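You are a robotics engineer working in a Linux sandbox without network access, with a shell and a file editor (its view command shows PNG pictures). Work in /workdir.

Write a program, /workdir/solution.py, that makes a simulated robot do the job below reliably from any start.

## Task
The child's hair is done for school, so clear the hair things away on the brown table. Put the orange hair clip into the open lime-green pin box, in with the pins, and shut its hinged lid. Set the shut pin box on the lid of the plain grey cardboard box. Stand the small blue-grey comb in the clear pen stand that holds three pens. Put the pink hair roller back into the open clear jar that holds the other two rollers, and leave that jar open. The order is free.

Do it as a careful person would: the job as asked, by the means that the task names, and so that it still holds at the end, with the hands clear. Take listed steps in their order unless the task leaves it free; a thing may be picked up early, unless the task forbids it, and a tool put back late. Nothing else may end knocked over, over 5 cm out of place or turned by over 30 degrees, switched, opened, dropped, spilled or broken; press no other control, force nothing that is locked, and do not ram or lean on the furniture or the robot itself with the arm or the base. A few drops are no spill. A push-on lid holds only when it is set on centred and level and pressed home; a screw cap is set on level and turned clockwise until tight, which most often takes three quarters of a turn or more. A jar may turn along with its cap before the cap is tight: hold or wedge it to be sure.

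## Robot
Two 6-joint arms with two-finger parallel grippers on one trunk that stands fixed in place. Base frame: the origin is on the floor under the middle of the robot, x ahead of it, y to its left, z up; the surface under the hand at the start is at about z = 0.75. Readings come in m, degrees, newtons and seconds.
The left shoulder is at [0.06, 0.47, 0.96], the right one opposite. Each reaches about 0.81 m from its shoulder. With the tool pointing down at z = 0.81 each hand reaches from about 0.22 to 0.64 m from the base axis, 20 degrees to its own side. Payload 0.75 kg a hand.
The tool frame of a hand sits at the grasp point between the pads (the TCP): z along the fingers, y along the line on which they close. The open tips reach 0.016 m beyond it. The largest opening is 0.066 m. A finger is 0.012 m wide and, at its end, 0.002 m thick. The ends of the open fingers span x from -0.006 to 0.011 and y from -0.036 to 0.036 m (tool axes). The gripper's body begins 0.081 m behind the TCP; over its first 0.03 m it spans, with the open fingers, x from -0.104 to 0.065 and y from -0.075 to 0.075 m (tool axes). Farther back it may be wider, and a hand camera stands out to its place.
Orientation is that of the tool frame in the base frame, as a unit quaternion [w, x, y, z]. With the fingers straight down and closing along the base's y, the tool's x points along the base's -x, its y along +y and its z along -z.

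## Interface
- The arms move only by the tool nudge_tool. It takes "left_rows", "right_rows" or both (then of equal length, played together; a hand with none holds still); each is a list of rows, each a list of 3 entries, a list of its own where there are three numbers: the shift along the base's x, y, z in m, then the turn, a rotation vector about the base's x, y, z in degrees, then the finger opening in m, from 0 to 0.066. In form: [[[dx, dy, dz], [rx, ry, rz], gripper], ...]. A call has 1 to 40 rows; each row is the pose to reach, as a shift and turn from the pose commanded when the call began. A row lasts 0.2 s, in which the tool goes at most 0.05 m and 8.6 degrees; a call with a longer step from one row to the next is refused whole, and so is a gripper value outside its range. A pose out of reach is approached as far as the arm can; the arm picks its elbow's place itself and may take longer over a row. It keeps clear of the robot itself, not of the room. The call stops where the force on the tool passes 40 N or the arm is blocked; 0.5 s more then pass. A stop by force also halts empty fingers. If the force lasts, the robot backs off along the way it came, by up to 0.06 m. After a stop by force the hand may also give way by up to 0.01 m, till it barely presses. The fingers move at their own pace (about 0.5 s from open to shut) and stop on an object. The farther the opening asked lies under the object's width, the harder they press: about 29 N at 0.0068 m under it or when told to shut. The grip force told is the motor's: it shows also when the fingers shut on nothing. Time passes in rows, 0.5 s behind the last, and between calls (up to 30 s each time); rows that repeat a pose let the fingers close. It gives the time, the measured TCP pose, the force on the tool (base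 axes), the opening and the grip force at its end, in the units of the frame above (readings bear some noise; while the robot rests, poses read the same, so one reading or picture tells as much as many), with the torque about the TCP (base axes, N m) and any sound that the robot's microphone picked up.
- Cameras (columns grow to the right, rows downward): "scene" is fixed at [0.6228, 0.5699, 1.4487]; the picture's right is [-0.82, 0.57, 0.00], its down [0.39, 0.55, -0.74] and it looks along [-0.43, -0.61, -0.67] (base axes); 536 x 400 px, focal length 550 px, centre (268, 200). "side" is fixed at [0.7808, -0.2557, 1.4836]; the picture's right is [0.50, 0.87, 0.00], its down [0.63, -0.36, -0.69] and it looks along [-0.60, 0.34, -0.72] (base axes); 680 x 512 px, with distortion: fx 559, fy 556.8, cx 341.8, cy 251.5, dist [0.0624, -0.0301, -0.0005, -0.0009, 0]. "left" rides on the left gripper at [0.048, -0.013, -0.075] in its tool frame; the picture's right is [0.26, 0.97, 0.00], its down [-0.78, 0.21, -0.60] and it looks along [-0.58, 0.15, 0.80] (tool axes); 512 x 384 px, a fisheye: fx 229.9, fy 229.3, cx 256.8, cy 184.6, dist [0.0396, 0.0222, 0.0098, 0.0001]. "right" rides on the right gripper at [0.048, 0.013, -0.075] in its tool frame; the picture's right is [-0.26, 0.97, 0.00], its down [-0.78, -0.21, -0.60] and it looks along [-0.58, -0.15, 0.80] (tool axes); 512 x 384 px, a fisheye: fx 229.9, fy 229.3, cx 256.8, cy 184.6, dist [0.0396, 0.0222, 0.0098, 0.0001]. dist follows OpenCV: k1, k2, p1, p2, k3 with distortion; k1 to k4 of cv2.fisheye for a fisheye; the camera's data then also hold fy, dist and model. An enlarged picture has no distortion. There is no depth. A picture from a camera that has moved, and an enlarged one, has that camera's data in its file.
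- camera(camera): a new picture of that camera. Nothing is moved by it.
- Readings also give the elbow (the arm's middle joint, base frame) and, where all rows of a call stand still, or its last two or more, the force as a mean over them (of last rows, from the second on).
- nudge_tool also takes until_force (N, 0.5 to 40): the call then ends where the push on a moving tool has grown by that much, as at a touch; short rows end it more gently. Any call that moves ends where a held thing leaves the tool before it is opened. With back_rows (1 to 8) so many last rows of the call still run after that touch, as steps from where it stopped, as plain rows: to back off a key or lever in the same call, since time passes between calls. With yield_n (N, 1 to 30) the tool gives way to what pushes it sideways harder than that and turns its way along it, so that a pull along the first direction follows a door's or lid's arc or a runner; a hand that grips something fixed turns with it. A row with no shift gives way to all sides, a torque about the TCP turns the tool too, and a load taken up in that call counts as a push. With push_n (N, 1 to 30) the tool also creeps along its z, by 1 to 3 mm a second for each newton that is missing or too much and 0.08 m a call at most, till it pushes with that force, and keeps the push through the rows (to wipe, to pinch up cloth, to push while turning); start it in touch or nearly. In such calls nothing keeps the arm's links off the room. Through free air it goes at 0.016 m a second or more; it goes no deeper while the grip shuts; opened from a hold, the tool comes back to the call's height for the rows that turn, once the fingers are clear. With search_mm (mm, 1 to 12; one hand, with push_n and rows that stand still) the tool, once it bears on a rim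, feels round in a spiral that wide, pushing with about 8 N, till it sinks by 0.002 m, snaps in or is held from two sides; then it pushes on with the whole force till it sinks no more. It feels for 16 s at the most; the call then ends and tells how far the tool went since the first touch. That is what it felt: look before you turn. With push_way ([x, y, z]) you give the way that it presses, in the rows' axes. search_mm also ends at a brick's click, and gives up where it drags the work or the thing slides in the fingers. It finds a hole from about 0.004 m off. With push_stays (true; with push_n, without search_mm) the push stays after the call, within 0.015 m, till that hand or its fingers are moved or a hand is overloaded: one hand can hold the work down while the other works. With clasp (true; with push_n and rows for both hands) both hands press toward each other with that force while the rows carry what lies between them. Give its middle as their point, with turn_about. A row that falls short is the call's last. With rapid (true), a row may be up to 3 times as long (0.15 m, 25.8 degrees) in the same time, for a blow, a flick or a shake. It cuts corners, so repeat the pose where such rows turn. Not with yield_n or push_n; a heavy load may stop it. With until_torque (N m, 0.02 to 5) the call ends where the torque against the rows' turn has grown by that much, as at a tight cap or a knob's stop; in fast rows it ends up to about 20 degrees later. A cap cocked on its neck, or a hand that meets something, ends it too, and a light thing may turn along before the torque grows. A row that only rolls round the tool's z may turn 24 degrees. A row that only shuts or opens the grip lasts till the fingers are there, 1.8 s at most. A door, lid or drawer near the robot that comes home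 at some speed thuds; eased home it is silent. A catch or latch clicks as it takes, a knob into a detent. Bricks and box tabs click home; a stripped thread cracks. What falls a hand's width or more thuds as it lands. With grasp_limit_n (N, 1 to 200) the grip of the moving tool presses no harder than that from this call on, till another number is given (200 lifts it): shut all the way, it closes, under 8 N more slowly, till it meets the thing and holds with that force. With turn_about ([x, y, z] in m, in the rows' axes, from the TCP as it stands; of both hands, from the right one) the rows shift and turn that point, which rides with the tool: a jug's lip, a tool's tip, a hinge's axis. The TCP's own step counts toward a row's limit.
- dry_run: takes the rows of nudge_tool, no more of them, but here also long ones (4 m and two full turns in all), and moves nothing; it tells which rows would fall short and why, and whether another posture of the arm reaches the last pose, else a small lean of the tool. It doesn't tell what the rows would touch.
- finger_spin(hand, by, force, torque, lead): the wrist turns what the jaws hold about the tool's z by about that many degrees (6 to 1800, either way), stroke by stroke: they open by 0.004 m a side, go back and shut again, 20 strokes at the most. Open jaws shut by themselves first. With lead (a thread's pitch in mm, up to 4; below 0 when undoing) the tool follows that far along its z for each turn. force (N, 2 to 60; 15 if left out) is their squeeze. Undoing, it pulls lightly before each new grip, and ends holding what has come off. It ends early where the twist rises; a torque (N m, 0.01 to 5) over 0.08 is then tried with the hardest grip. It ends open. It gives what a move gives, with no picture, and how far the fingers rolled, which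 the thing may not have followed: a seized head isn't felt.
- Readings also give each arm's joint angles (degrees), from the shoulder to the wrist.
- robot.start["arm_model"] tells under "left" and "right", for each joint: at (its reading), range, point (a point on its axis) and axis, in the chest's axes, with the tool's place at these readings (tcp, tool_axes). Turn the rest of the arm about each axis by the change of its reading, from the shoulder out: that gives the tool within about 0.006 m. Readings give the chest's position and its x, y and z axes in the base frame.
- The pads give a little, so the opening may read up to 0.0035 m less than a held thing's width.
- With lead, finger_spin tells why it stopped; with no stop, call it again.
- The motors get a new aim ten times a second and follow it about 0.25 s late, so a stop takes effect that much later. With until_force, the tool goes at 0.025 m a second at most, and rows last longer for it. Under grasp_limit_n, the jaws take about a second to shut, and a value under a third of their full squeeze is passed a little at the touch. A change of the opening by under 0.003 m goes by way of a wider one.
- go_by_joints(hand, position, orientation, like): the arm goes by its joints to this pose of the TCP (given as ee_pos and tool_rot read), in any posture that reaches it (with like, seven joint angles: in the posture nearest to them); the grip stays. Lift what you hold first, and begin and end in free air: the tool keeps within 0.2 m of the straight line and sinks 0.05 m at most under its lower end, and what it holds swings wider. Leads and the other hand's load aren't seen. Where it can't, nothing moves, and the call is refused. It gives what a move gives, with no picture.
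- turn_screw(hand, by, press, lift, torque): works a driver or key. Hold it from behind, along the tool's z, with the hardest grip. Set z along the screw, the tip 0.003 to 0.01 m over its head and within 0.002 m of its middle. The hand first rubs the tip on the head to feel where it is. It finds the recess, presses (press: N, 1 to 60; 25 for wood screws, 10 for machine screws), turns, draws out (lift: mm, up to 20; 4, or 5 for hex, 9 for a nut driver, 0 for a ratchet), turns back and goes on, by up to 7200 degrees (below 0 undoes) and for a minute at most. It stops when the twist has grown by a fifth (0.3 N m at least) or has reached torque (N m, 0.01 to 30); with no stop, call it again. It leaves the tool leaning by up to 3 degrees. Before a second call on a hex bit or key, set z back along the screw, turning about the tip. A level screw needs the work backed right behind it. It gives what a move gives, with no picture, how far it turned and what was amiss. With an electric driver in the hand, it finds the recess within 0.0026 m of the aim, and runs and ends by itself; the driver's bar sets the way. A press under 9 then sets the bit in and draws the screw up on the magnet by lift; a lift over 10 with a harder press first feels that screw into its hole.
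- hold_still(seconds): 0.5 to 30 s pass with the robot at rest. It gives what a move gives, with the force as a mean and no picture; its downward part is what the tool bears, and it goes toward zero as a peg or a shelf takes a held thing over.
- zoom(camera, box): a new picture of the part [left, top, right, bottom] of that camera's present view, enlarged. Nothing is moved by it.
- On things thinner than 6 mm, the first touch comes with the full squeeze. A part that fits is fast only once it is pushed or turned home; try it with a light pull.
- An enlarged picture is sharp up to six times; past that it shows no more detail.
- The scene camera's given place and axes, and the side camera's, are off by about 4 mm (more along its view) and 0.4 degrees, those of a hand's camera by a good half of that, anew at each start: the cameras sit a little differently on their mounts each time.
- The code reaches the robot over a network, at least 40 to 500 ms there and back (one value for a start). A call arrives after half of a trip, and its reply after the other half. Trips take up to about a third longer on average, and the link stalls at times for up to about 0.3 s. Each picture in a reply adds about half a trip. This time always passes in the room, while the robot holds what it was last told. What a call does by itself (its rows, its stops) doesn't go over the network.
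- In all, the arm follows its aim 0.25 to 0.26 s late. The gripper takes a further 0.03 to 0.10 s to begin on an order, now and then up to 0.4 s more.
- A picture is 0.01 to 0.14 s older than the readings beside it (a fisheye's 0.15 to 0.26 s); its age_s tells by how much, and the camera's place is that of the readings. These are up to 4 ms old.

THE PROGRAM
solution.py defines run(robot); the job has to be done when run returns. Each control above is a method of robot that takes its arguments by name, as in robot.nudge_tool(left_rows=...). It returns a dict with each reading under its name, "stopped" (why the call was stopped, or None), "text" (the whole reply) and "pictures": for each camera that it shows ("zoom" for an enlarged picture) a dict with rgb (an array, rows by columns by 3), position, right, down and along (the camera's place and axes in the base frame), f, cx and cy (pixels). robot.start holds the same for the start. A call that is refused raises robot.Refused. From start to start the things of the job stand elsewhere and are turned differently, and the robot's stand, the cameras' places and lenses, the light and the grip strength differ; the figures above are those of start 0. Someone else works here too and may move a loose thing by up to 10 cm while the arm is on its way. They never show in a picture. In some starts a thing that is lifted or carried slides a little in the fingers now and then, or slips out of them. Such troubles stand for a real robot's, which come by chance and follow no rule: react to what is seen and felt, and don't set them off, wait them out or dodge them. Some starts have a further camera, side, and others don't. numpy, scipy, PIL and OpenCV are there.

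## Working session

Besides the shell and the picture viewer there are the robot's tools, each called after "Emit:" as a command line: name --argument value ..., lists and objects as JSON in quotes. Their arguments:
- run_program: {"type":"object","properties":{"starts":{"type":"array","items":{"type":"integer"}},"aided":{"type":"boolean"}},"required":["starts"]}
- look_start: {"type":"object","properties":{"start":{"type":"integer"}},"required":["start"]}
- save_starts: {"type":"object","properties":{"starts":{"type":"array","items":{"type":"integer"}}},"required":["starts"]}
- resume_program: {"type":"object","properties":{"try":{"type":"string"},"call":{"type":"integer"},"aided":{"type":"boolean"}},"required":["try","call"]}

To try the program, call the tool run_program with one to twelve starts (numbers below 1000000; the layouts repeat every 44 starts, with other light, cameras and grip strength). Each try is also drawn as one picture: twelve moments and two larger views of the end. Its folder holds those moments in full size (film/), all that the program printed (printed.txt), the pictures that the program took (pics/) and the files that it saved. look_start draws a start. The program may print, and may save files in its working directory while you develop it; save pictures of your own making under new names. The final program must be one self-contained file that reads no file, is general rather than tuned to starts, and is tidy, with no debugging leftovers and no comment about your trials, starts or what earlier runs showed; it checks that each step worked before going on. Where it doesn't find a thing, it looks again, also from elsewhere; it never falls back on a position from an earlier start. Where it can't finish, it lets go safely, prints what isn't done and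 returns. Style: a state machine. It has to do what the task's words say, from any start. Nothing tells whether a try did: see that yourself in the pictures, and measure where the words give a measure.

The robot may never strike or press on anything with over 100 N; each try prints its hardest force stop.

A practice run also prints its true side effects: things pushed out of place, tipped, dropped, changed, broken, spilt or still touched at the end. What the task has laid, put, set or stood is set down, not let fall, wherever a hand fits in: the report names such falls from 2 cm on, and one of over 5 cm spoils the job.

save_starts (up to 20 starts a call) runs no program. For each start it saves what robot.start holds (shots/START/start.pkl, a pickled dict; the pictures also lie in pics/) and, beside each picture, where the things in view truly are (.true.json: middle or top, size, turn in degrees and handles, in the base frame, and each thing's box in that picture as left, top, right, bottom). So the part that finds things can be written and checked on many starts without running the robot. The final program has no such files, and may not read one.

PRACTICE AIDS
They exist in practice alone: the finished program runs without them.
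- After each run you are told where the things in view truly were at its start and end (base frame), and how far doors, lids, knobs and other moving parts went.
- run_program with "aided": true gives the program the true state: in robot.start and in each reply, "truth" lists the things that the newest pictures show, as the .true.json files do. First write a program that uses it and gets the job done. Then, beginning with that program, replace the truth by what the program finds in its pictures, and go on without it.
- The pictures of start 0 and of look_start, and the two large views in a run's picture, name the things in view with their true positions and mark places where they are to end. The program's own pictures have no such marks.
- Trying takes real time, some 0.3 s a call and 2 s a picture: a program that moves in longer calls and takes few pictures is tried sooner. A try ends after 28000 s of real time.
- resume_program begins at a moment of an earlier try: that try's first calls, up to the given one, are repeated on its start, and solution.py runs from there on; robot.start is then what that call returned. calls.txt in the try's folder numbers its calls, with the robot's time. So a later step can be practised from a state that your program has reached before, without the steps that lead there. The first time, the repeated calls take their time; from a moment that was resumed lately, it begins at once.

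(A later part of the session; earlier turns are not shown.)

Emit:
run_program --starts '[0,3,4,5,9,14,20,27]' --aided true

```text
start 0: the program crashed; ended at 9 s after 7 calls; force stops 0; side effects: none; picture: runs/013_start0/film.png
truly, at the start (base frame, m): orange hair clip middle [0.334, -0.096, 0.751], turned -64.0 degrees; pin box middle [0.397, -0.107, 0.76], turned 137.0 degrees; pin box lid middle [0.37, -0.136, 0.799], turned to 101.1 degrees (shut 0.0, open 115.0); gift box lid middle [0.54, 0.04, 0.811], turned -90.0 degrees; fine comb middle [0.251, 0.2, 0.751], turned -90.0 degrees; pen stand middle [0.42, 0.23, 0.788], turned -90.0 degrees; hair roller middle [0.213, -0.072, 0.78], turned 87.0 degrees; roller jar middle [0.4, 0.1, 0.794], turned -90.0 degrees; pen middle [0.413, 0.203, 0.811], turned -91.0 degrees; pen middle [0.413, 0.236, 0.812], turned -87.0 degrees; hair roller middle [0.392, 0.114, 0.784], turned -145.0 degrees; hair roller middle [0.415, 0.1, 0.784], turned -145.0 degrees; pen middle [0.43, 0.242, 0.808], turned -89.0 degrees; orange hair clip jaw middle [0.335, -0.098, 0.758], turned to -0.0 degrees (shut 0.0, open 26.0); hair pin middle [0.388, -0.117, 0.755], turned 142.0 degrees; hair pin middle [0.397, -0.107, 0.755], turned 137.0 degrees
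truly, at the end (base frame, m): orange hair clip middle [0.334, -0.096, 0.751], turned -64.0 degrees; pin box middle [0.397, -0.107, 0.76], turned 137.0 degrees; pin box lid middle [0.37, -0.136, 0.799], turned to 101.1 degrees (shut 0.0, open 115.0); gift box lid middle [0.54, 0.04, 0.811], turned -90.0 degrees; fine comb middle [0.251, 0.2, 0.751], turned -90.0 degrees; pen stand middle [0.42, 0.23, 0.788], turned -90.0 degrees; hair roller middle [0.213, -0.072, 0.78], turned 87.0 degrees; roller jar middle [0.4, 0.1, 0.794], turned -90.0 degrees; orange hair clip jaw middle [0.335, -0.098, 0.758], turned to -0.0 degrees (shut 0.0, open 26.0); hair pin middle [0.388, -0.117, 0.755], turned 142.0 degrees; hair pin middle [0.397, -0.107, 0.755], turned 137.0 degrees; hair pin middle [0.407, -0.096, 0.755], turned 133.0 degrees; hair roller middle [0.392, 0.114, 0.784], turned -145.0 degrees; hair roller middle [0.415, 0.1, 0.784], turned -145.0 degrees; pen middle [0.413, 0.236, 0.812], turned -87.0 degrees; pen middle [0.43, 0.242, 0.808], turned -89.0 degrees
truly, parts that move: pin box lid turns from 0 (shut) to 115 (open) degrees: 101.1 at the start, 101.1 to 101.1 on the way, 101.1 at the end; orange hair clip jaw turns from 0 (shut) to 26 (open) degrees: -0 at the start, -0 to -0 on the way, -0 at the end
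Traceback (most recent call last):
  File "solution.py", line 636, in run
    try: _inner(Rec(robot))
         ~~~~~~^^^^^^^^^^^^
  File "solution.py", line 596, in run
    goto(a,Pose([x,s*y,0.99],turn(2,s*yaw*RAD)@DOWNWARD)); V.append(look(a,'survey',True))
                                                                    ~~~~^^^^^^^^^^^^^^^^^
  File "solution.py", line 587, in look
    r=robot.camera(camera=a.name); a.read(r); v=View(r['pictures'][a.name]); before=a.pose; t0=_time.time()
                                   ~~~~~~^^^
  File "solution.py", line 366, in read
    w, x, y, z = reply[self.name + "_tool_rot"]
                 ~~~~~^^^^^^^^^^^^^^^^^^^^^^^^^
KeyError: 'right_tool_rot'

start 3: the program crashed; ended at 11 s after 7 calls; force stops 0; side effects: none; picture: runs/013_start3/film.png
truly, at the start (base frame, m): orange hair clip middle [0.509, -0.167, 0.751], turned 116.0 degrees; pin box middle [0.627, -0.067, 0.76], turned -125.0 degrees; pin box lid middle [0.659, -0.09, 0.799], turned to 101.1 degrees (shut 0.0, open 115.0); gift box lid middle [0.601, 0.163, 0.811], turned -45.0 degrees; fine comb middle [0.284, 0.071, 0.751], turned -45.0 degrees; pen stand middle [0.382, 0.212, 0.788], turned -45.0 degrees; hair roller middle [0.423, -0.096, 0.78], turned 45.0 degrees; roller jar middle [0.46, 0.106, 0.794], turned -45.0 degrees; pen middle [0.373, 0.211, 0.812], turned -42.0 degrees; pen middle [0.396, 0.188, 0.811], turned -46.0 degrees; pen middle [0.381, 0.228, 0.808], turned -44.0 degrees; hair roller middle [0.445, 0.11, 0.784], turned -100.0 degrees; hair roller middle [0.471, 0.117, 0.784], turned -100.0 degrees; charging plug middle [0.445, 0.296, 0.753], turned -174.0 degrees; orange hair clip jaw middle [0.508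, -0.164, 0.758], turned to -0.0 degrees (shut 0.0, open 26.0); folded notice middle [0.304, 0.436, 0.765], its own corners [[0.27, 0.352, 0.75], [0.295, 0.355, 0.807], [0.279, 0.514, 0.807], [0.253, 0.511, 0.75]], 53% lying open
truly, at the end (base frame, m): orange hair clip middle [0.509, -0.167, 0.751], turned 116.0 degrees; pin box middle [0.627, -0.067, 0.76], turned -125.0 degrees; pin box lid middle [0.659, -0.09, 0.799], turned to 101.1 degrees (shut 0.0, open 115.0); gift box lid middle [0.601, 0.163, 0.811], turned -45.0 degrees; fine comb middle [0.284, 0.071, 0.751], turned -45.0 degrees; pen stand middle [0.382, 0.212, 0.788], turned -45.0 degrees; hair roller middle [0.423, -0.096, 0.78], turned 45.0 degrees; roller jar middle [0.46, 0.106, 0.794], turned -45.0 degrees; folded notice middle [0.304, 0.436, 0.765], its own corners [[0.27, 0.352, 0.75], [0.295, 0.355, 0.807], [0.279, 0.514, 0.807], [0.253, 0.511, 0.75]], 53% lying open; phone middle [0.419, 0.423, 0.754], turned -174.0 degrees; orange hair clip jaw middle [0.508, -0.164, 0.758], turned to -0.0 degrees (shut 0.0, open 26.0); pen middle [0.381, 0.228, 0.808], turned -44.0 degrees; pen middle [0.373, 0.211, 0.812], turned -42.0 degrees; hair roller middle [0.445, 0.11, 0.784], turned -100.0 degrees; charging plug middle [0.445, 0.296, 0.753], turned -174.0 degrees; hair roller middle [0.471, 0.117, 0.784], turned -100.0 degrees
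truly, parts that move: pin box lid turns from 0 (shut) to 115 (open) degrees: 101.1 at the start, 101.1 to 101.1 on the way, 101.1 at the end; orange hair clip jaw turns from 0 (shut) to 26 (open) degrees: -0 at the start, -0 to -0 on the way, -0 at the end
Traceback (most recent call last):
  File "solution.py", line 636, in run
    try: _inner(Rec(robot))
         ~~~~~~^^^^^^^^^^^^
  File "solution.py", line 596, in run
    goto(a,Pose([x,s*y,0.99],turn(2,s*yaw*RAD)@DOWNWARD)); V.append(look(a,'survey',True))
                                                                    ~~~~^^^^^^^^^^^^^^^^^
  File "solution.py", line 587, in look
    r=robot.camera(camera=a.name); a.read(r); v=View(r['pictures'][a.name]); before=a.pose; t0=_time.time()
                                   ~~~~~~^^^
  File "solution.py", line 366, in read
    w, x, y, z = reply[self.name + "_tool_rot"]
                 ~~~~~^^^^^^^^^^^^^^^^^^^^^^^^^
KeyError: 'right_tool_rot'

start 4: the program crashed; ended at 12 s after 7 calls; force stops 0; side effects: none; picture: runs/013_start4/film.png
truly, at the start (base frame, m): orange hair clip middle [0.491, -0.158, 0.751], turned 41.0 degrees; pin box middle [0.582, -0.148, 0.76], turned -153.0 degrees; pin box lid middle [0.6, -0.184, 0.799], turned to 101.1 degrees (shut 0.0, open 115.0); gift box lid middle [0.601, 0.092, 0.811], turned -45.0 degrees; fine comb middle [0.284, 0.001, 0.751], turned -45.0 degrees; pen stand middle [0.382, 0.141, 0.788], turned -45.0 degrees; hair roller middle [0.486, -0.116, 0.78], turned 12.0 degrees; roller jar middle [0.46, 0.035, 0.794], turned -45.0 degrees; pen middle [0.396, 0.118, 0.811], turned -46.0 degrees; pen middle [0.373, 0.141, 0.812], turned -42.0 degrees; pen middle [0.381, 0.157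, 0.808], turned -44.0 degrees; hair roller middle [0.445, 0.04, 0.784], turned -100.0 degrees; hair roller middle [0.471, 0.046, 0.784], turned -100.0 degrees; orange hair clip jaw middle [0.493, -0.157, 0.758], turned to -0.0 degrees (shut 0.0, open 26.0); charging plug middle [0.445, 0.225, 0.753], turned -174.0 degrees; gift box middle [0.601, 0.092, 0.779], turned -45.0 degrees
truly, at the end (base frame, m): orange hair clip middle [0.491, -0.158, 0.751], turned 41.0 degrees; pin box middle [0.582, -0.148, 0.76], turned -153.0 degrees; pin box lid middle [0.6, -0.184, 0.799], turned to 101.1 degrees (shut 0.0, open 115.0); gift box lid middle [0.601, 0.092, 0.811], turned -45.0 degrees; fine comb middle [0.284, 0.001, 0.751], turned -45.0 degrees; pen stand middle [0.382, 0.141, 0.788], turned -45.0 degrees; hair roller middle [0.486, -0.116, 0.78], turned 12.0 degrees; roller jar middle [0.46, 0.035, 0.794], turned -45.0 degrees; folded notice middle [0.304, 0.366, 0.765], its own corners [[0.27, 0.282, 0.75], [0.295, 0.284, 0.807], [0.279, 0.443, 0.807], [0.253, 0.441, 0.75]], 53% lying open; hair roller middle [0.445, 0.04, 0.784], turned -100.0 degrees; orange hair clip jaw middle [0.493, -0.157, 0.758], turned to -0.0 degrees (shut 0.0, open 26.0); pen middle [0.396, 0.118, 0.811], turned -46.0 degrees; pen middle [0.373, 0.141, 0.812], turned -42.0 degrees; hair roller middle [0.471, 0.046, 0.784], turned -100.0 degrees; phone middle [0.419, 0.352, 0.754], turned -174.0 degrees; pen middle [0.381, 0.157, 0.808], turned -44.0 degrees
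truly, parts that move: pin box lid turns from 0 (shut) to 115 (open) degrees: 101.1 at the start, 101.1 to 101.1 on the way, 101.1 at the end; orange hair clip jaw turns from 0 (shut) to 26 (open) degrees: -0 at the start, -0 to -0 on the way, -0 at the end
Traceback (most recent call last):
  File "solution.py", line 636, in run
    try: _inner(Rec(robot))
         ~~~~~~^^^^^^^^^^^^
  File "solution.py", line 596, in run
    goto(a,Pose([x,s*y,0.99],turn(2,s*yaw*RAD)@DOWNWARD)); V.append(look(a,'survey',True))
                                                                    ~~~~^^^^^^^^^^^^^^^^^
  File "solution.py", line 587, in look
    r=robot.camera(camera=a.name); a.read(r); v=View(r['pictures'][a.name]); before=a.pose; t0=_time.time()
                                   ~~~~~~^^^
  File "solution.py", line 366, in read
    w, x, y, z = reply[self.name + "_tool_rot"]
                 ~~~~~^^^^^^^^^^^^^^^^^^^^^^^^^
KeyError: 'right_tool_rot'

start 5: the program crashed; ended at 9 s after 7 calls; force stops 0; side effects: none; picture: runs/013_start5/film.png
truly, at the start (base frame, m): orange hair clip middle [0.265, -0.233, 0.751], turned -91.0 degrees; pin box middle [0.396, -0.111, 0.76], turned 78.0 degrees; pin box lid middle [0.358, -0.102, 0.799], turned to 101.1 degrees (shut 0.0, open 115.0); gift box lid middle [0.59, -0.01, 0.811], turned -90.0 degrees; fine comb middle [0.301, 0.15, 0.751], turned -90.0 degrees; pen stand middle [0.47, 0.18, 0.788], turned -90.0 degrees; hair roller middle [0.319, -0.142, 0.78], turned 129.0 degrees; roller jar middle [0.45, 0.05, 0.794], turned -90.0 degrees; pen middle [0.463, 0.153, 0.811], turned -91.0 degrees; pen middle [0.463, 0.186, 0.812], turned -87.0 degrees; hair roller middle [0.442, 0.063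, 0.784], turned -145.0 degrees; pen middle [0.48, 0.192, 0.808], turned -89.0 degrees; hair roller middle [0.466, 0.05, 0.784], turned -145.0 degrees; orange hair clip jaw middle [0.265, -0.236, 0.758], turned to -0.0 degrees (shut 0.0, open 26.0); hair pin middle [0.383, -0.108, 0.755], turned 83.0 degrees; hair pin middle [0.397, -0.111, 0.755], turned 78.0 degrees
truly, at the end (base frame, m): orange hair clip middle [0.265, -0.233, 0.751], turned -91.0 degrees; pin box middle [0.396, -0.111, 0.76], turned 78.0 degrees; pin box lid middle [0.358, -0.102, 0.799], turned to 101.1 degrees (shut 0.0, open 115.0); gift box lid middle [0.59, -0.01, 0.811], turned -90.0 degrees; fine comb middle [0.301, 0.15, 0.751], turned -90.0 degrees; pen stand middle [0.47, 0.18, 0.788], turned -90.0 degrees; hair roller middle [0.319, -0.142, 0.78], turned 129.0 degrees; roller jar middle [0.45, 0.05, 0.794], turned -90.0 degrees; orange hair clip jaw middle [0.265, -0.236, 0.758], turned to -0.0 degrees (shut 0.0, open 26.0); hair pin middle [0.383, -0.108, 0.755], turned 83.0 degrees; hair pin middle [0.397, -0.111, 0.755], turned 78.0 degrees; hair pin middle [0.411, -0.114, 0.755], turned 73.0 degrees; hair roller middle [0.442, 0.063, 0.784], turned -145.0 degrees; hair roller middle [0.466, 0.05, 0.784], turned -145.0 degrees; pen middle [0.463, 0.153, 0.811], turned -91.0 degrees; pen middle [0.463, 0.186, 0.812], turned -87.0 degrees
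truly, parts that move: pin box lid turns from 0 (shut) to 115 (open) degrees: 101.1 at the start, 101.1 to 101.1 on the way, 101.1 at the end; orange hair clip jaw turns from 0 (shut) to 26 (open) degrees: -0 at the start, -0 to -0 on the way, -0 at the end
Traceback (most recent call last):
  File "solution.py", line 636, in run
    try: _inner(Rec(robot))
         ~~~~~~^^^^^^^^^^^^
  File "solution.py", line 596, in run
    goto(a,Pose([x,s*y,0.99],turn(2,s*yaw*RAD)@DOWNWARD)); V.append(look(a,'survey',True))
                                                                    ~~~~^^^^^^^^^^^^^^^^^
  File "solution.py", line 587, in look
    r=robot.camera(camera=a.name); a.read(r); v=View(r['pictures'][a.name]); before=a.pose; t0=_time.time()
                                   ~~~~~~^^^
  File "solution.py", line 366, in read
    w, x, y, z = reply[self.name + "_tool_rot"]
                 ~~~~~^^^^^^^^^^^^^^^^^^^^^^^^^
KeyError: 'right_tool_rot'

start 9: the program crashed; ended at 13 s after 7 calls; force stops 0; side effects: none; picture: runs/013_start9/film.png
truly, at the start (base frame, m): orange hair clip middle [0.273, -0.139, 0.751], turned -35.0 degrees; pin box middle [0.436, 0.007, 0.76], turned 51.0 degrees; pin box lid middle [0.405, 0.032, 0.799], turned to 101.1 degrees (shut 0.0, open 115.0); gift box lid middle [0.59, 0.09, 0.811], turned -90.0 degrees; fine comb middle [0.301, 0.25, 0.751], turned -90.0 degrees; pen stand middle [0.47, 0.28, 0.788], turned -90.0 degrees; hair roller middle [0.35, -0.018, 0.78], turned -166.0 degrees; roller jar middle [0.45, 0.15, 0.794], turned -90.0 degrees; orange hair clip jaw middle [0.275, -0.141, 0.758], turned to -0.0 degrees (shut 0.0, open 26.0); hair roller middle [0.443, 0.163, 0.784], turned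 -145.0 degrees; pen middle [0.463, 0.253, 0.811], turned -91.0 degrees; hair roller middle [0.466, 0.15, 0.784], turned -145.0 degrees; hair pin middle [0.437, 0.007, 0.755], turned 51.0 degrees; hair pin middle [0.426, 0.016, 0.755], turned 56.0 degrees; hair pin middle [0.447, -0.002, 0.755], turned 46.0 degrees; pen middle [0.463, 0.286, 0.812], turned -87.0 degrees
truly, at the end (base frame, m): orange hair clip middle [0.273, -0.139, 0.751], turned -35.0 degrees; pin box middle [0.436, 0.007, 0.76], turned 51.0 degrees; pin box lid middle [0.405, 0.032, 0.799], turned to 101.1 degrees (shut 0.0, open 115.0); gift box lid middle [0.59, 0.09, 0.811], turned -90.0 degrees; fine comb middle [0.301, 0.25, 0.751], turned -90.0 degrees; pen stand middle [0.47, 0.28, 0.788], turned -90.0 degrees; hair roller middle [0.35, -0.018, 0.78], turned -166.0 degrees; roller jar middle [0.45, 0.15, 0.794], turned -90.0 degrees; orange hair clip jaw middle [0.275, -0.141, 0.758], turned to -0.0 degrees (shut 0.0, open 26.0); hair pin middle [0.426, 0.016, 0.755], turned 56.0 degrees; hair pin middle [0.437, 0.007, 0.755], turned 51.0 degrees; hair pin middle [0.447, -0.002, 0.755], turned 46.0 degrees; pen middle [0.463, 0.286, 0.812], turned -87.0 degrees; pen middle [0.48, 0.292, 0.808], turned -89.0 degrees; pen middle [0.463, 0.253, 0.811], turned -91.0 degrees; hair roller middle [0.443, 0.163, 0.784], turned -145.0 degrees
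truly, parts that move: pin box lid turns from 0 (shut) to 115 (open) degrees: 101.1 at the start, 101.1 to 101.1 on the way, 101.1 at the end; orange hair clip jaw turns from 0 (shut) to 26 (open) degrees: -0 at the start, -0 to -0 on the way, -0 at the end
Traceback (most recent call last):
  File "solution.py", line 636, in run
    try: _inner(Rec(robot))
         ~~~~~~^^^^^^^^^^^^
  File "solution.py", line 596, in run
    goto(a,Pose([x,s*y,0.99],turn(2,s*yaw*RAD)@DOWNWARD)); V.append(look(a,'survey',True))
                                                                    ~~~~^^^^^^^^^^^^^^^^^
  File "solution.py", line 587, in look
    r=robot.camera(camera=a.name); a.read(r); v=View(r['pictures'][a.name]); before=a.pose; t0=_time.time()
                                   ~~~~~~^^^
  File "solution.py", line 366, in read
    w, x, y, z = reply[self.name + "_tool_rot"]
                 ~~~~~^^^^^^^^^^^^^^^^^^^^^^^^^
KeyError: 'right_tool_rot'

start 14: the program crashed; ended at 10 s after 7 calls; force stops 0; side effects: none; picture: runs/013_start14/film.png
truly, at the start (base frame, m): orange hair clip middle [0.377, -0.177, 0.751], turned -176.0 degrees; pin box middle [0.378, -0.046, 0.76], turned 43.0 degrees; pin box lid middle [0.351, -0.017, 0.799], turned to 101.1 degrees (shut 0.0, open 115.0); gift box lid middle [0.54, 0.04, 0.811], turned -90.0 degrees; fine comb middle [0.251, 0.2, 0.751], turned -90.0 degrees; pen stand middle [0.42, 0.23, 0.788], turned -90.0 degrees; hair roller middle [0.249, 0.016, 0.78], turned -180.0 degrees; roller jar middle [0.4, 0.1, 0.794], turned -90.0 degrees; pen middle [0.413, 0.203, 0.811], turned -91.0 degrees; pen middle [0.413, 0.236, 0.812], turned -87.0 degrees; pen middle [0.43, 0.242, 0.808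], turned -89.0 degrees; hair roller middle [0.392, 0.114, 0.784], turned -145.0 degrees; orange hair clip jaw middle [0.374, -0.177, 0.758], turned to -0.0 degrees (shut 0.0, open 26.0); hair roller middle [0.415, 0.1, 0.784], turned -145.0 degrees; hair pin middle [0.369, -0.036, 0.755], turned 48.0 degrees; hair pin middle [0.378, -0.046, 0.755], turned 43.0 degrees
truly, at the end (base frame, m): orange hair clip middle [0.377, -0.177, 0.751], turned -176.0 degrees; pin box middle [0.378, -0.046, 0.76], turned 43.0 degrees; pin box lid middle [0.351, -0.017, 0.799], turned to 101.1 degrees (shut 0.0, open 115.0); gift box lid middle [0.54, 0.04, 0.811], turned -90.0 degrees; fine comb middle [0.251, 0.2, 0.751], turned -90.0 degrees; pen stand middle [0.42, 0.23, 0.788], turned -90.0 degrees; hair roller middle [0.249, 0.016, 0.78], turned -180.0 degrees; roller jar middle [0.4, 0.1, 0.794], turned -90.0 degrees; orange hair clip jaw middle [0.374, -0.177, 0.758], turned to -0.0 degrees (shut 0.0, open 26.0); hair pin middle [0.369, -0.036, 0.755], turned 48.0 degrees; hair pin middle [0.378, -0.046, 0.755], turned 43.0 degrees; hair pin middle [0.388, -0.057, 0.755], turned 38.0 degrees; hair roller middle [0.392, 0.114, 0.784], turned -145.0 degrees; hair roller middle [0.415, 0.1, 0.784], turned -145.0 degrees; pen middle [0.413, 0.236, 0.812], turned -87.0 degrees; pen middle [0.43, 0.242, 0.808], turned -89.0 degrees
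truly, parts that move: pin box lid turns from 0 (shut) to 115 (open) degrees: 101.1 at the start, 101.1 to 101.1 on the way, 101.1 at the end; orange hair clip jaw turns from 0 (shut) to 26 (open) degrees: -0 at the start, -0 to -0 on the way, -0 at the end
Traceback (most recent call last):
  File "solution.py", line 636, in run
    try: _inner(Rec(robot))
         ~~~~~~^^^^^^^^^^^^
  File "solution.py", line 596, in run
    goto(a,Pose([x,s*y,0.99],turn(2,s*yaw*RAD)@DOWNWARD)); V.append(look(a,'survey',True))
                                                                    ~~~~^^^^^^^^^^^^^^^^^
  File "solution.py", line 587, in look
    r=robot.camera(camera=a.name); a.read(r); v=View(r['pictures'][a.name]); before=a.pose; t0=_time.time()
                                   ~~~~~~^^^
  File "solution.py", line 366, in read
    w, x, y, z = reply[self.name + "_tool_rot"]
                 ~~~~~^^^^^^^^^^^^^^^^^^^^^^^^^
KeyError: 'right_tool_rot'

start 20: the program crashed; ended at 12 s after 7 calls; force stops 0; side effects: none; picture: runs/013_start20/film.png
truly, at the start (base frame, m): orange hair clip middle [0.659, -0.223, 0.751], turned -172.0 degrees; pin box middle [0.537, -0.033, 0.76], turned 121.0 degrees; pin box lid middle [0.503, -0.053, 0.799], turned to 101.1 degrees (shut 0.0, open 115.0); gift box lid middle [0.601, 0.092, 0.811], turned -45.0 degrees; fine comb middle [0.284, 0.001, 0.751], turned -45.0 degrees; pen stand middle [0.382, 0.141, 0.788], turned -45.0 degrees; hair roller middle [0.457, -0.088, 0.78], turned 52.0 degrees; roller jar middle [0.46, 0.035, 0.794], turned -45.0 degrees; pen middle [0.373, 0.141, 0.812], turned -42.0 degrees; pen middle [0.396, 0.118, 0.811], turned -46.0 degrees; pen middle [0.381, 0.157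, 0.808], turned -44.0 degrees; hair roller middle [0.445, 0.04, 0.784], turned -100.0 degrees; hair roller middle [0.471, 0.046, 0.784], turned -100.0 degrees; charging plug middle [0.445, 0.225, 0.753], turned -174.0 degrees; folded notice middle [0.304, 0.366, 0.765], its own corners [[0.27, 0.282, 0.75], [0.295, 0.284, 0.807], [0.279, 0.443, 0.807], [0.253, 0.441, 0.75]], 53% lying open; phone middle [0.419, 0.352, 0.754], turned -174.0 degrees
truly, at the end (base frame, m): orange hair clip middle [0.659, -0.223, 0.751], turned -172.0 degrees; pin box middle [0.537, -0.033, 0.76], turned 121.0 degrees; pin box lid middle [0.503, -0.053, 0.799], turned to 101.1 degrees (shut 0.0, open 115.0); gift box lid middle [0.601, 0.092, 0.811], turned -45.0 degrees; fine comb middle [0.284, 0.001, 0.751], turned -45.0 degrees; pen stand middle [0.382, 0.141, 0.788], turned -45.0 degrees; hair roller middle [0.457, -0.088, 0.78], turned 52.0 degrees; roller jar middle [0.46, 0.035, 0.794], turned -45.0 degrees; folded notice middle [0.304, 0.366, 0.765], its own corners [[0.27, 0.282, 0.75], [0.295, 0.284, 0.807], [0.279, 0.443, 0.807], [0.253, 0.441, 0.75]], 53% lying open; hair roller middle [0.445, 0.04, 0.784], turned -100.0 degrees; pen middle [0.396, 0.118, 0.811], turned -46.0 degrees; pen middle [0.373, 0.141, 0.812], turned -42.0 degrees; hair roller middle [0.471, 0.046, 0.784], turned -100.0 degrees; phone middle [0.419, 0.352, 0.754], turned -174.0 degrees; pen middle [0.381, 0.157, 0.808], turned -44.0 degrees; charging plug middle [0.445, 0.225, 0.753], turned -174.0 degrees
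truly, parts that move: pin box lid turns from 0 (shut) to 115 (open) degrees: 101.1 at the start, 101.1 to 101.1 on the way, 101.1 at the end; right wardrobe door turns from 0 (shut) to 88 (open) degrees: 0 at the start, 0 to 0 on the way, 0 at the end
Traceback (most recent call last):
  File "solution.py", line 636, in run
    try: _inner(Rec(robot))
         ~~~~~~^^^^^^^^^^^^
  File "solution.py", line 596, in run
    goto(a,Pose([x,s*y,0.99],turn(2,s*yaw*RAD)@DOWNWARD)); V.append(look(a,'survey',True))
                                                                    ~~~~^^^^^^^^^^^^^^^^^
  File "solution.py", line 587, in look
    r=robot.camera(camera=a.name); a.read(r); v=View(r['pictures'][a.name]); before=a.pose; t0=_time.time()
                                   ~~~~~~^^^
  File "solution.py", line 366, in read
    w, x, y, z = reply[self.name + "_tool_rot"]
                 ~~~~~^^^^^^^^^^^^^^^^^^^^^^^^^
KeyError: 'right_tool_rot'

start 27: the program crashed; ended at 9 s after 7 calls; force stops 0; side effects: none; picture: runs/013_start27/film.png
truly, at the start (base frame, m): orange hair clip middle [0.532, -0.163, 0.751], turned 131.0 degrees; pin box middle [0.515, -0.047, 0.76], turned 59.0 degrees; pin box lid middle [0.481, -0.027, 0.799], turned to 101.1 degrees (shut 0.0, open 115.0); gift box lid middle [0.601, 0.163, 0.811], turned -45.0 degrees; fine comb middle [0.284, 0.071, 0.751], turned -45.0 degrees; pen stand middle [0.382, 0.212, 0.788], turned -45.0 degrees; hair roller middle [0.445, 0.009, 0.78], turned 104.0 degrees; roller jar middle [0.46, 0.106, 0.794], turned -45.0 degrees; pen middle [0.373, 0.211, 0.812], turned -42.0 degrees; pen middle [0.396, 0.188, 0.811], turned -46.0 degrees; pen middle [0.381, 0.228, 0.808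], turned -44.0 degrees; hair roller middle [0.445, 0.11, 0.784], turned -100.0 degrees; hair roller middle [0.471, 0.117, 0.784], turned -100.0 degrees; hair pin middle [0.503, -0.04, 0.755], turned 64.0 degrees; hair pin middle [0.515, -0.048, 0.755], turned 59.0 degrees; orange hair clip jaw middle [0.53, -0.161, 0.758], turned to -0.0 degrees (shut 0.0, open 26.0)
truly, at the end (base frame, m): orange hair clip middle [0.532, -0.163, 0.751], turned 131.0 degrees; pin box middle [0.515, -0.047, 0.76], turned 59.0 degrees; pin box lid middle [0.481, -0.027, 0.799], turned to 101.1 degrees (shut 0.0, open 115.0); gift box lid middle [0.601, 0.163, 0.811], turned -45.0 degrees; fine comb middle [0.284, 0.071, 0.751], turned -45.0 degrees; pen stand middle [0.382, 0.212, 0.788], turned -45.0 degrees; hair roller middle [0.445, 0.009, 0.78], turned 104.0 degrees; roller jar middle [0.46, 0.106, 0.794], turned -45.0 degrees; folded notice middle [0.304, 0.436, 0.765], its own corners [[0.27, 0.352, 0.75], [0.295, 0.355, 0.807], [0.279, 0.514, 0.807], [0.253, 0.511, 0.75]], 53% lying open; phone middle [0.419, 0.423, 0.754], turned -174.0 degrees; pen middle [0.381, 0.228, 0.808], turned -44.0 degrees; hair pin middle [0.503, -0.04, 0.755], turned 64.0 degrees; pen middle [0.373, 0.211, 0.812], turned -42.0 degrees; hair pin middle [0.515, -0.048, 0.755], turned 59.0 degrees; hair roller middle [0.445, 0.11, 0.784], turned -100.0 degrees; orange hair clip jaw middle [0.53, -0.161, 0.758], turned to -0.0 degrees (shut 0.0, open 26.0)
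truly, parts that move: pin box lid turns from 0 (shut) to 115 (open) degrees: 101.1 at the start, 101.1 to 101.1 on the way, 101.1 at the end; orange hair clip jaw turns from 0 (shut) to 26 (open) degrees: -0 at the start, -0 to -0 on the way, -0 at the end
Traceback (most recent call last):
  File "solution.py", line 636, in run
    try: _inner(Rec(robot))
         ~~~~~~^^^^^^^^^^^^
  File "solution.py", line 596, in run
    goto(a,Pose([x,s*y,0.99],turn(2,s*yaw*RAD)@DOWNWARD)); V.append(look(a,'survey',True))
                                                                    ~~~~^^^^^^^^^^^^^^^^^
  File "solution.py", line 587, in look
    r=robot.camera(camera=a.name); a.read(r); v=View(r['pictures'][a.name]); before=a.pose; t0=_time.time()
                                   ~~~~~~^^^
  File "solution.py", line 366, in read
    w, x, y, z = reply[self.name + "_tool_rot"]
                 ~~~~~^^^^^^^^^^^^^^^^^^^^^^^^^
KeyError: 'right_tool_rot'
```

```bash
cd /workdir; ls runs; cat runs/013*/out.txt | cut -c1-200; for d in runs/01[4-9]* runs/02*; do echo $d; grep -E "^look|^side|mount|real|Error|!!" $d/out.txt | awk '{printf "%s | ", $0} END {print ""}' | sed -E 's/look (left|right) //g; s/\[[^]]*\] \[[^]]*\] //g' | cut -c1-900; done
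```

```text
004_start2
005_start2
006_start2
007_start2
008_start2
009_start2
010_start1
011_start1
012_start1
013_start0
013_start14
013_start20
013_start27
013_start3
013_start4
013_start5
013_start9
  goto left [ 1.2 -1.2  7. ] rev [ 0.5 -0.5  0.5  0.  -0.5  0.5] dq [ 51.4 -39.8  39.5  -0.   -0.4  51.3] miss [  5.9  -2.2 -11.7  -9.2   8.3   6.1]
  goto right [1.6 1.2 7.3] rev [-0.5 -0.5  0.5  0.  -0.5 -0.5] dq [-51.3 -39.5  39.    0.   -0.3 -51.2] miss [ -5.9  -0.5 -13.5   9.2   9.5  -7.2]
side 0.675289 [-5.   6.7 -4.5  0.2  0.1  0.2]
  goto right [ -1.9  -5.3 -10.4] rev [ 1.   1.  -1.  -0.5  0.   1. ] dq [ 61.7  34.2 -26.7  -0.9  -7.1  61.8] miss [ 4.   0.1 20.1 -9.7 -9.7  5.6]
Traceback (most recent call last):
  File "solution.py", line 636, in run
    try: _inner(Rec(robot))
         ~~~~~~^^^^^^^^^^^^
  File "solution.py", line 596, in run
    goto(a,Pose([x,s*y,0.99],turn(2,s*yaw*RAD)@DOWNWARD)); V.append(look(a,'survey',True))
                                                                    ~~~~^^^^^^^^^^^^^^^^^
  File "solution.py", line 587, in look
    r=robot.camera(camera=a.name); a.read(r); v=View(r['pictures'][a.name]); before=a.pose; t0=_time.time()
                                   ~~~~~~^^^
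  File "solution.py", line 366, in read
    w, x, y, z = reply[self.name + "_tool_rot"]
                 ~~~~~^^^^^^^^^^^^^^^^^^^^^^^^^
KeyError: 'right_tool_rot'

real 17 s, cpu 1 s, calls 8
  goto left [-0.7 -0.4  6.4] rev [ 0.5 -0.5  0.5  0.  -0.5  0.5] dq [ 50.5 -35.7  50.    0.  -14.8  50.5] miss [  6.7  -2.4 -10.4  -8.   11.8   7.9]
  goto right [-1.  -0.5  7.1] rev [-0.5 -0.5  0.5 -0.5 -0.5 -0.5] dq [-60.  -38.9  48.7  -0.1 -10.4 -59.9] miss [ -8.   -3.  -11.3   6.9  13.2  -5.8]
side 0.8000743 [  2.6 -14.4  -3.6  -0.1   0.5   0.1]
  goto right [-3.1 -2.5 -9.5] rev [ 1.  1. -1.  0.  0.  1.] dq [ 61.9  34.4 -26.9  -0.7  -7.5  61.7] miss [ 4.6  1.7 16.2 -4.4 -9.8  4.2]
Traceback (most recent call last):
  File "solution.py", line 636, in run
    try: _inner(Rec(robot))
         ~~~~~~^^^^^^^^^^^^
  File "solution.py", line 596, in run
    goto(a,Pose([x,s*y,0.99],turn(2,s*yaw*RAD)@DOWNWARD)); V.append(look(a,'survey',True))
                                                                    ~~~~^^^^^^^^^^^^^^^^^
  File "solution.py", line 587, in look
    r=robot.camera(camera=a.name); a.read(r); v=View(r['pictures'][a.name]); before=a.pose; t0=_time.time()
                                   ~~~~~~^^^
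  File "solution.py", line 366, in read
    w, x, y, z = reply[self.name + "_tool_rot"]
                 ~~~~~^^^^^^^^^^^^^^^^^^^^^^^^^
KeyError: 'right_tool_rot'

real 17 s, cpu 1 s, calls 8
  goto left [ 1.8 -1.8  8.1] rev [ 0.5 -0.5  0.5 -0.5 -0.5  0.5] dq [ 51.9 -42.1  42.8  -0.1  -1.3  51.9] miss [  5.4  -1.1 -14.6 -10.4  10.    5.5]
  goto right [-0.4  2.1  4.6] rev [ 0.5 -0.5  0.5  0.5 -0.5  0.5] dq [ 45.  -28.4  32.2   0.2  -6.   44.9] miss [ 9.8 -3.5 -6.2 -4.6  6.3  8.8]
side 0.7209882 [-6.9  0.8  1.2 -0.2 -0.3 -0.1]
  goto right [ 3.1 -3.1 -8.4] rev [ 0.  1. -1.  0.  0.  0.] dq [ 60.2  34.5 -27.4   0.5  -6.8  60.3] miss [-5.  14.4 -2.8 -1.9  8.4 -1.3]
Traceback (most recent call last):
  File "solution.py", line 636, in run
    try: _inner(Rec(robot))
         ~~~~~~^^^^^^^^^^^^
  File "solution.py", line 596, in run
    goto(a,Pose([x,s*y,0.99],turn(2,s*yaw*RAD)@DOWNWARD)); V.append(look(a,'survey',True))
                                                                    ~~~~^^^^^^^^^^^^^^^^^
  File "solution.py", line 587, in look
    r=robot.camera(camera=a.name); a.read(r); v=View(r['pictures'][a.name]); before=a.pose; t0=_time.time()
                                   ~~~~~~^^^
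  File "solution.py", line 366, in read
    w, x, y, z = reply[self.name + "_tool_rot"]
                 ~~~~~^^^^^^^^^^^^^^^^^^^^^^^^^
KeyError: 'right_tool_rot'

real 14 s, cpu 1 s, calls 8
  goto left [ 0.3 -0.4  5.5] rev [ 0.5 -0.5  0.5 -0.5 -0.5  0.5] dq [ 59.8 -35.8  47.2  -0.1 -12.   59.6] miss [  8.   -0.4 -10.2  -9.2   9.6   9.3]
  goto right [-1.1  0.9  6.7] rev [-0.5 -0.5  0.5  0.  -0.5 -0.5] dq [-59.8 -35.7  42.2   0.   -7.  -59.8] miss [ -7.8  -3.2 -10.4  10.3  12.5  -6.7]
side 0.7281945 [ 3.6 -4.4  2.4 -0.  -0.3  0.1]
  goto right [ -1.1  -2.7 -10.1] rev [ 1.   1.  -1.  -0.5  0.   1. ] dq [ 61.9  34.5 -27.   -1.   -7.4  61.8] miss [  4.1   3.5  14.9  -8.6 -10.    4.4]
Traceback (most recent call last):
  File "solution.py", line 636, in run
    try: _inner(Rec(robot))
         ~~~~~~^^^^^^^^^^^^
  File "solution.py", line 596, in run
    goto(a,Pose([x,s*y,0.99],turn(2,s*yaw*RAD)@DOWNWARD)); V.append(look(a,'survey',True))
                                                                    ~~~~^^^^^^^^^^^^^^^^^
  File "solution.py", line 587, in look
    r=robot.camera(camera=a.name); a.read(r); v=View(r['pictures'][a.name]); before=a.pose; t0=_time.time()
                                   ~~~~~~^^^
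  File "solution.py", line 366, in read
    w, x, y, z = reply[self.name + "_tool_rot"]
                 ~~~~~^^^^^^^^^^^^^^^^^^^^^^^^^
KeyError: 'right_tool_rot'

real 16 s, cpu 1 s, calls 8
  goto left [-0.7 -0.5  6.1] rev [ 0.5 -0.5  0.5  0.  -0.5  0.5] dq [ 50.1 -33.4  40.5  -0.   -7.7  50.1] miss [ 5.4 -2.4 -9.9 -6.9 11.2  7.8]
  goto right [-0.4  0.6  6.4] rev [-0.5 -0.5  0.5  0.5 -0.5 -0.5] dq [-50.5 -35.2  47.2   0.1 -12.7 -50.5] miss [ -7.2  -2.8 -10.1   9.2  10.7  -9.6]
side 0.7553548 [-13.1   1.5   6.6  -0.1  -0.    0.2]
  goto right [ -2.1  -4.1 -11.2] rev [ 1.  1. -1. -1.  0.  1.] dq [ 61.9  34.4 -27.   -0.9  -7.2  62.1] miss [  3.6   0.4  21.2  -7.  -13.6   4.8]
Traceback (most recent call last):
  File "solution.py", line 636, in run
    try: _inner(Rec(robot))
         ~~~~~~^^^^^^^^^^^^
  File "solution.py", line 596, in run
    goto(a,Pose([x,s*y,0.99],turn(2,s*yaw*RAD)@DOWNWARD)); V.append(look(a,'survey',True))
                                                                    ~~~~^^^^^^^^^^^^^^^^^
  File "solution.py", line 587, in look
    r=robot.camera(camera=a.name); a.read(r); v=View(r['pictures'][a.name]); before=a.pose; t0=_time.time()
                                   ~~~~~~^^^
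  File "solution.py", line 366, in read
    w, x, y, z = reply[self.name + "_tool_rot"]
                 ~~~~~^^^^^^^^^^^^^^^^^^^^^^^^^
KeyError: 'right_tool_rot'

real 15 s, cpu 1 s, calls 8
  goto left [-0.9  0.4  9.5] rev [ 0.5 -0.5  0.5 -0.5 -0.5  0.5] dq [ 54.6 -55.9  64.4  -0.1  -9.2  54.4] miss [ 11.1  -4.5 -14.7 -10.4  16.   11.2]
  goto right [0.1 3.1 3.9] rev [-0.5 -0.5  0.5  0.  -0.5 -0.5] dq [-40.  -31.   32.1  -0.   -1.7 -40. ] miss [ 3.6 -2.5 -5.5  4.6  4.6  3.5]
side 0.5337964 [ 3.3  4.1 -1.6 -0.5 -0.2 -0.2]
  goto right [ 4.9 -6.  -6.5] rev [ 1.   1.  -1.  -0.5  0.   1. ] dq [ 60.7  34.4 -27.5  -0.5  -6.6  60.8] miss [-6.8  3.2  8.3 -6.7 -2.1 -5.8]
Traceback (most recent call last):
  File "solution.py", line 636, in run
    try: _inner(Rec(robot))
         ~~~~~~^^^^^^^^^^^^
  File "solution.py", line 596, in run
    goto(a,Pose([x,s*y,0.99],turn(2,s*yaw*RAD)@DOWNWARD)); V.append(look(a,'survey',True))
                                                                    ~~~~^^^^^^^^^^^^^^^^^
  File "solution.py", line 587, in look
    r=robot.camera(camera=a.name); a.read(r); v=View(r['pictures'][a.name]); before=a.pose; t0=_time.time()
                                   ~~~~~~^^^
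  File "solution.py", line 366, in read
    w, x, y, z = reply[self.name + "_tool_rot"]
                 ~~~~~^^^^^^^^^^^^^^^^^^^^^^^^^
KeyError: 'right_tool_rot'

real 17 s, cpu 3 s, calls 8
  goto left [ 1.1 -2.   8.4] rev [ 0.5 -0.5  0.5 -0.5 -0.5  0.5] dq [ 53.3 -49.2  53.5  -0.1  -5.   53.2] miss [  5.9   1.1 -16.8 -11.5  14.7   7.1]
  goto right [-0.5  0.7  5. ] rev [-0.5 -0.5  0.5  0.  -0.5 -0.5] dq [-50.2 -33.2  40.6   0.   -8.  -50.2] miss [-5.9 -2.  -8.1  8.   9.  -8.4]
side 0.45 None
  goto right [-1.9 -1.9 -8.9] rev [ 1.   1.  -1.  -0.5  0.   1. ] dq [ 61.7  34.4 -27.2  -0.8  -7.1  62. ] miss [ 5.9  2.7 13.6 -9.  -9.4  7.4]
Traceback (most recent call last):
  File "solution.py", line 636, in run
    try: _inner(Rec(robot))
         ~~~~~~^^^^^^^^^^^^
  File "solution.py", line 596, in run
    goto(a,Pose([x,s*y,0.99],turn(2,s*yaw*RAD)@DOWNWARD)); V.append(look(a,'survey',True))
                                                                    ~~~~^^^^^^^^^^^^^^^^^
  File "solution.py", line 587, in look
    r=robot.camera(camera=a.name); a.read(r); v=View(r['pictures'][a.name]); before=a.pose; t0=_time.time()
                                   ~~~~~~^^^
  File "solution.py", line 366, in read
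    w, x, y, z = reply[self.name + "_tool_rot"]
                 ~~~~~^^^^^^^^^^^^^^^^^^^^^^^^^
KeyError: 'right_tool_rot'

real 13 s, cpu 1 s, calls 8
  goto left [ 0.9 -0.4  7. ] rev [ 0.5 -0.5  0.5  0.  -0.5  0.5] dq [ 50.5 -35.1  36.7  -0.   -2.3  50.3] miss [  9.   -2.8 -11.2 -10.4   8.4   8. ]
  goto right [0.  0.2 9.3] rev [-0.5 -0.5  0.5  0.  -0.5 -0.5] dq [-53.  -47.7  51.1  -0.   -4.2 -53. ] miss [ -8.2  -1.  -16.9   9.2  17.  -10.6]
side 0.45 None
  goto right [-3.8 -3.8 -9.5] rev [ 1.   1.  -1.  -0.5  0.   1. ] dq [ 62.   34.2 -26.3  -0.9  -7.9  62.2] miss [  8.9  -2.4  21.7 -12.6 -13.    8.8]
Traceback (most recent call last):
  File "solution.py", line 636, in run
    try: _inner(Rec(robot))
         ~~~~~~^^^^^^^^^^^^
  File "solution.py", line 596, in run
    goto(a,Pose([x,s*y,0.99],turn(2,s*yaw*RAD)@DOWNWARD)); V.append(look(a,'survey',True))
                                                                    ~~~~^^^^^^^^^^^^^^^^^
  File "solution.py", line 587, in look
    r=robot.camera(camera=a.name); a.read(r); v=View(r['pictures'][a.name]); before=a.pose; t0=_time.time()
                                   ~~~~~~^^^
  File "solution.py", line 366, in read
    w, x, y, z = reply[self.name + "_tool_rot"]
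                 ~~~~~^^^^^^^^^^^^^^^^^^^^^^^^^
KeyError: 'right_tool_rot'

real 20 s, cpu 3 s, calls 8
runs/01[4-9]*

runs/02*
grep: runs/01[4-9]*/out.txt: No such file or directory
grep: runs/02*/out.txt: No such file or directory
```

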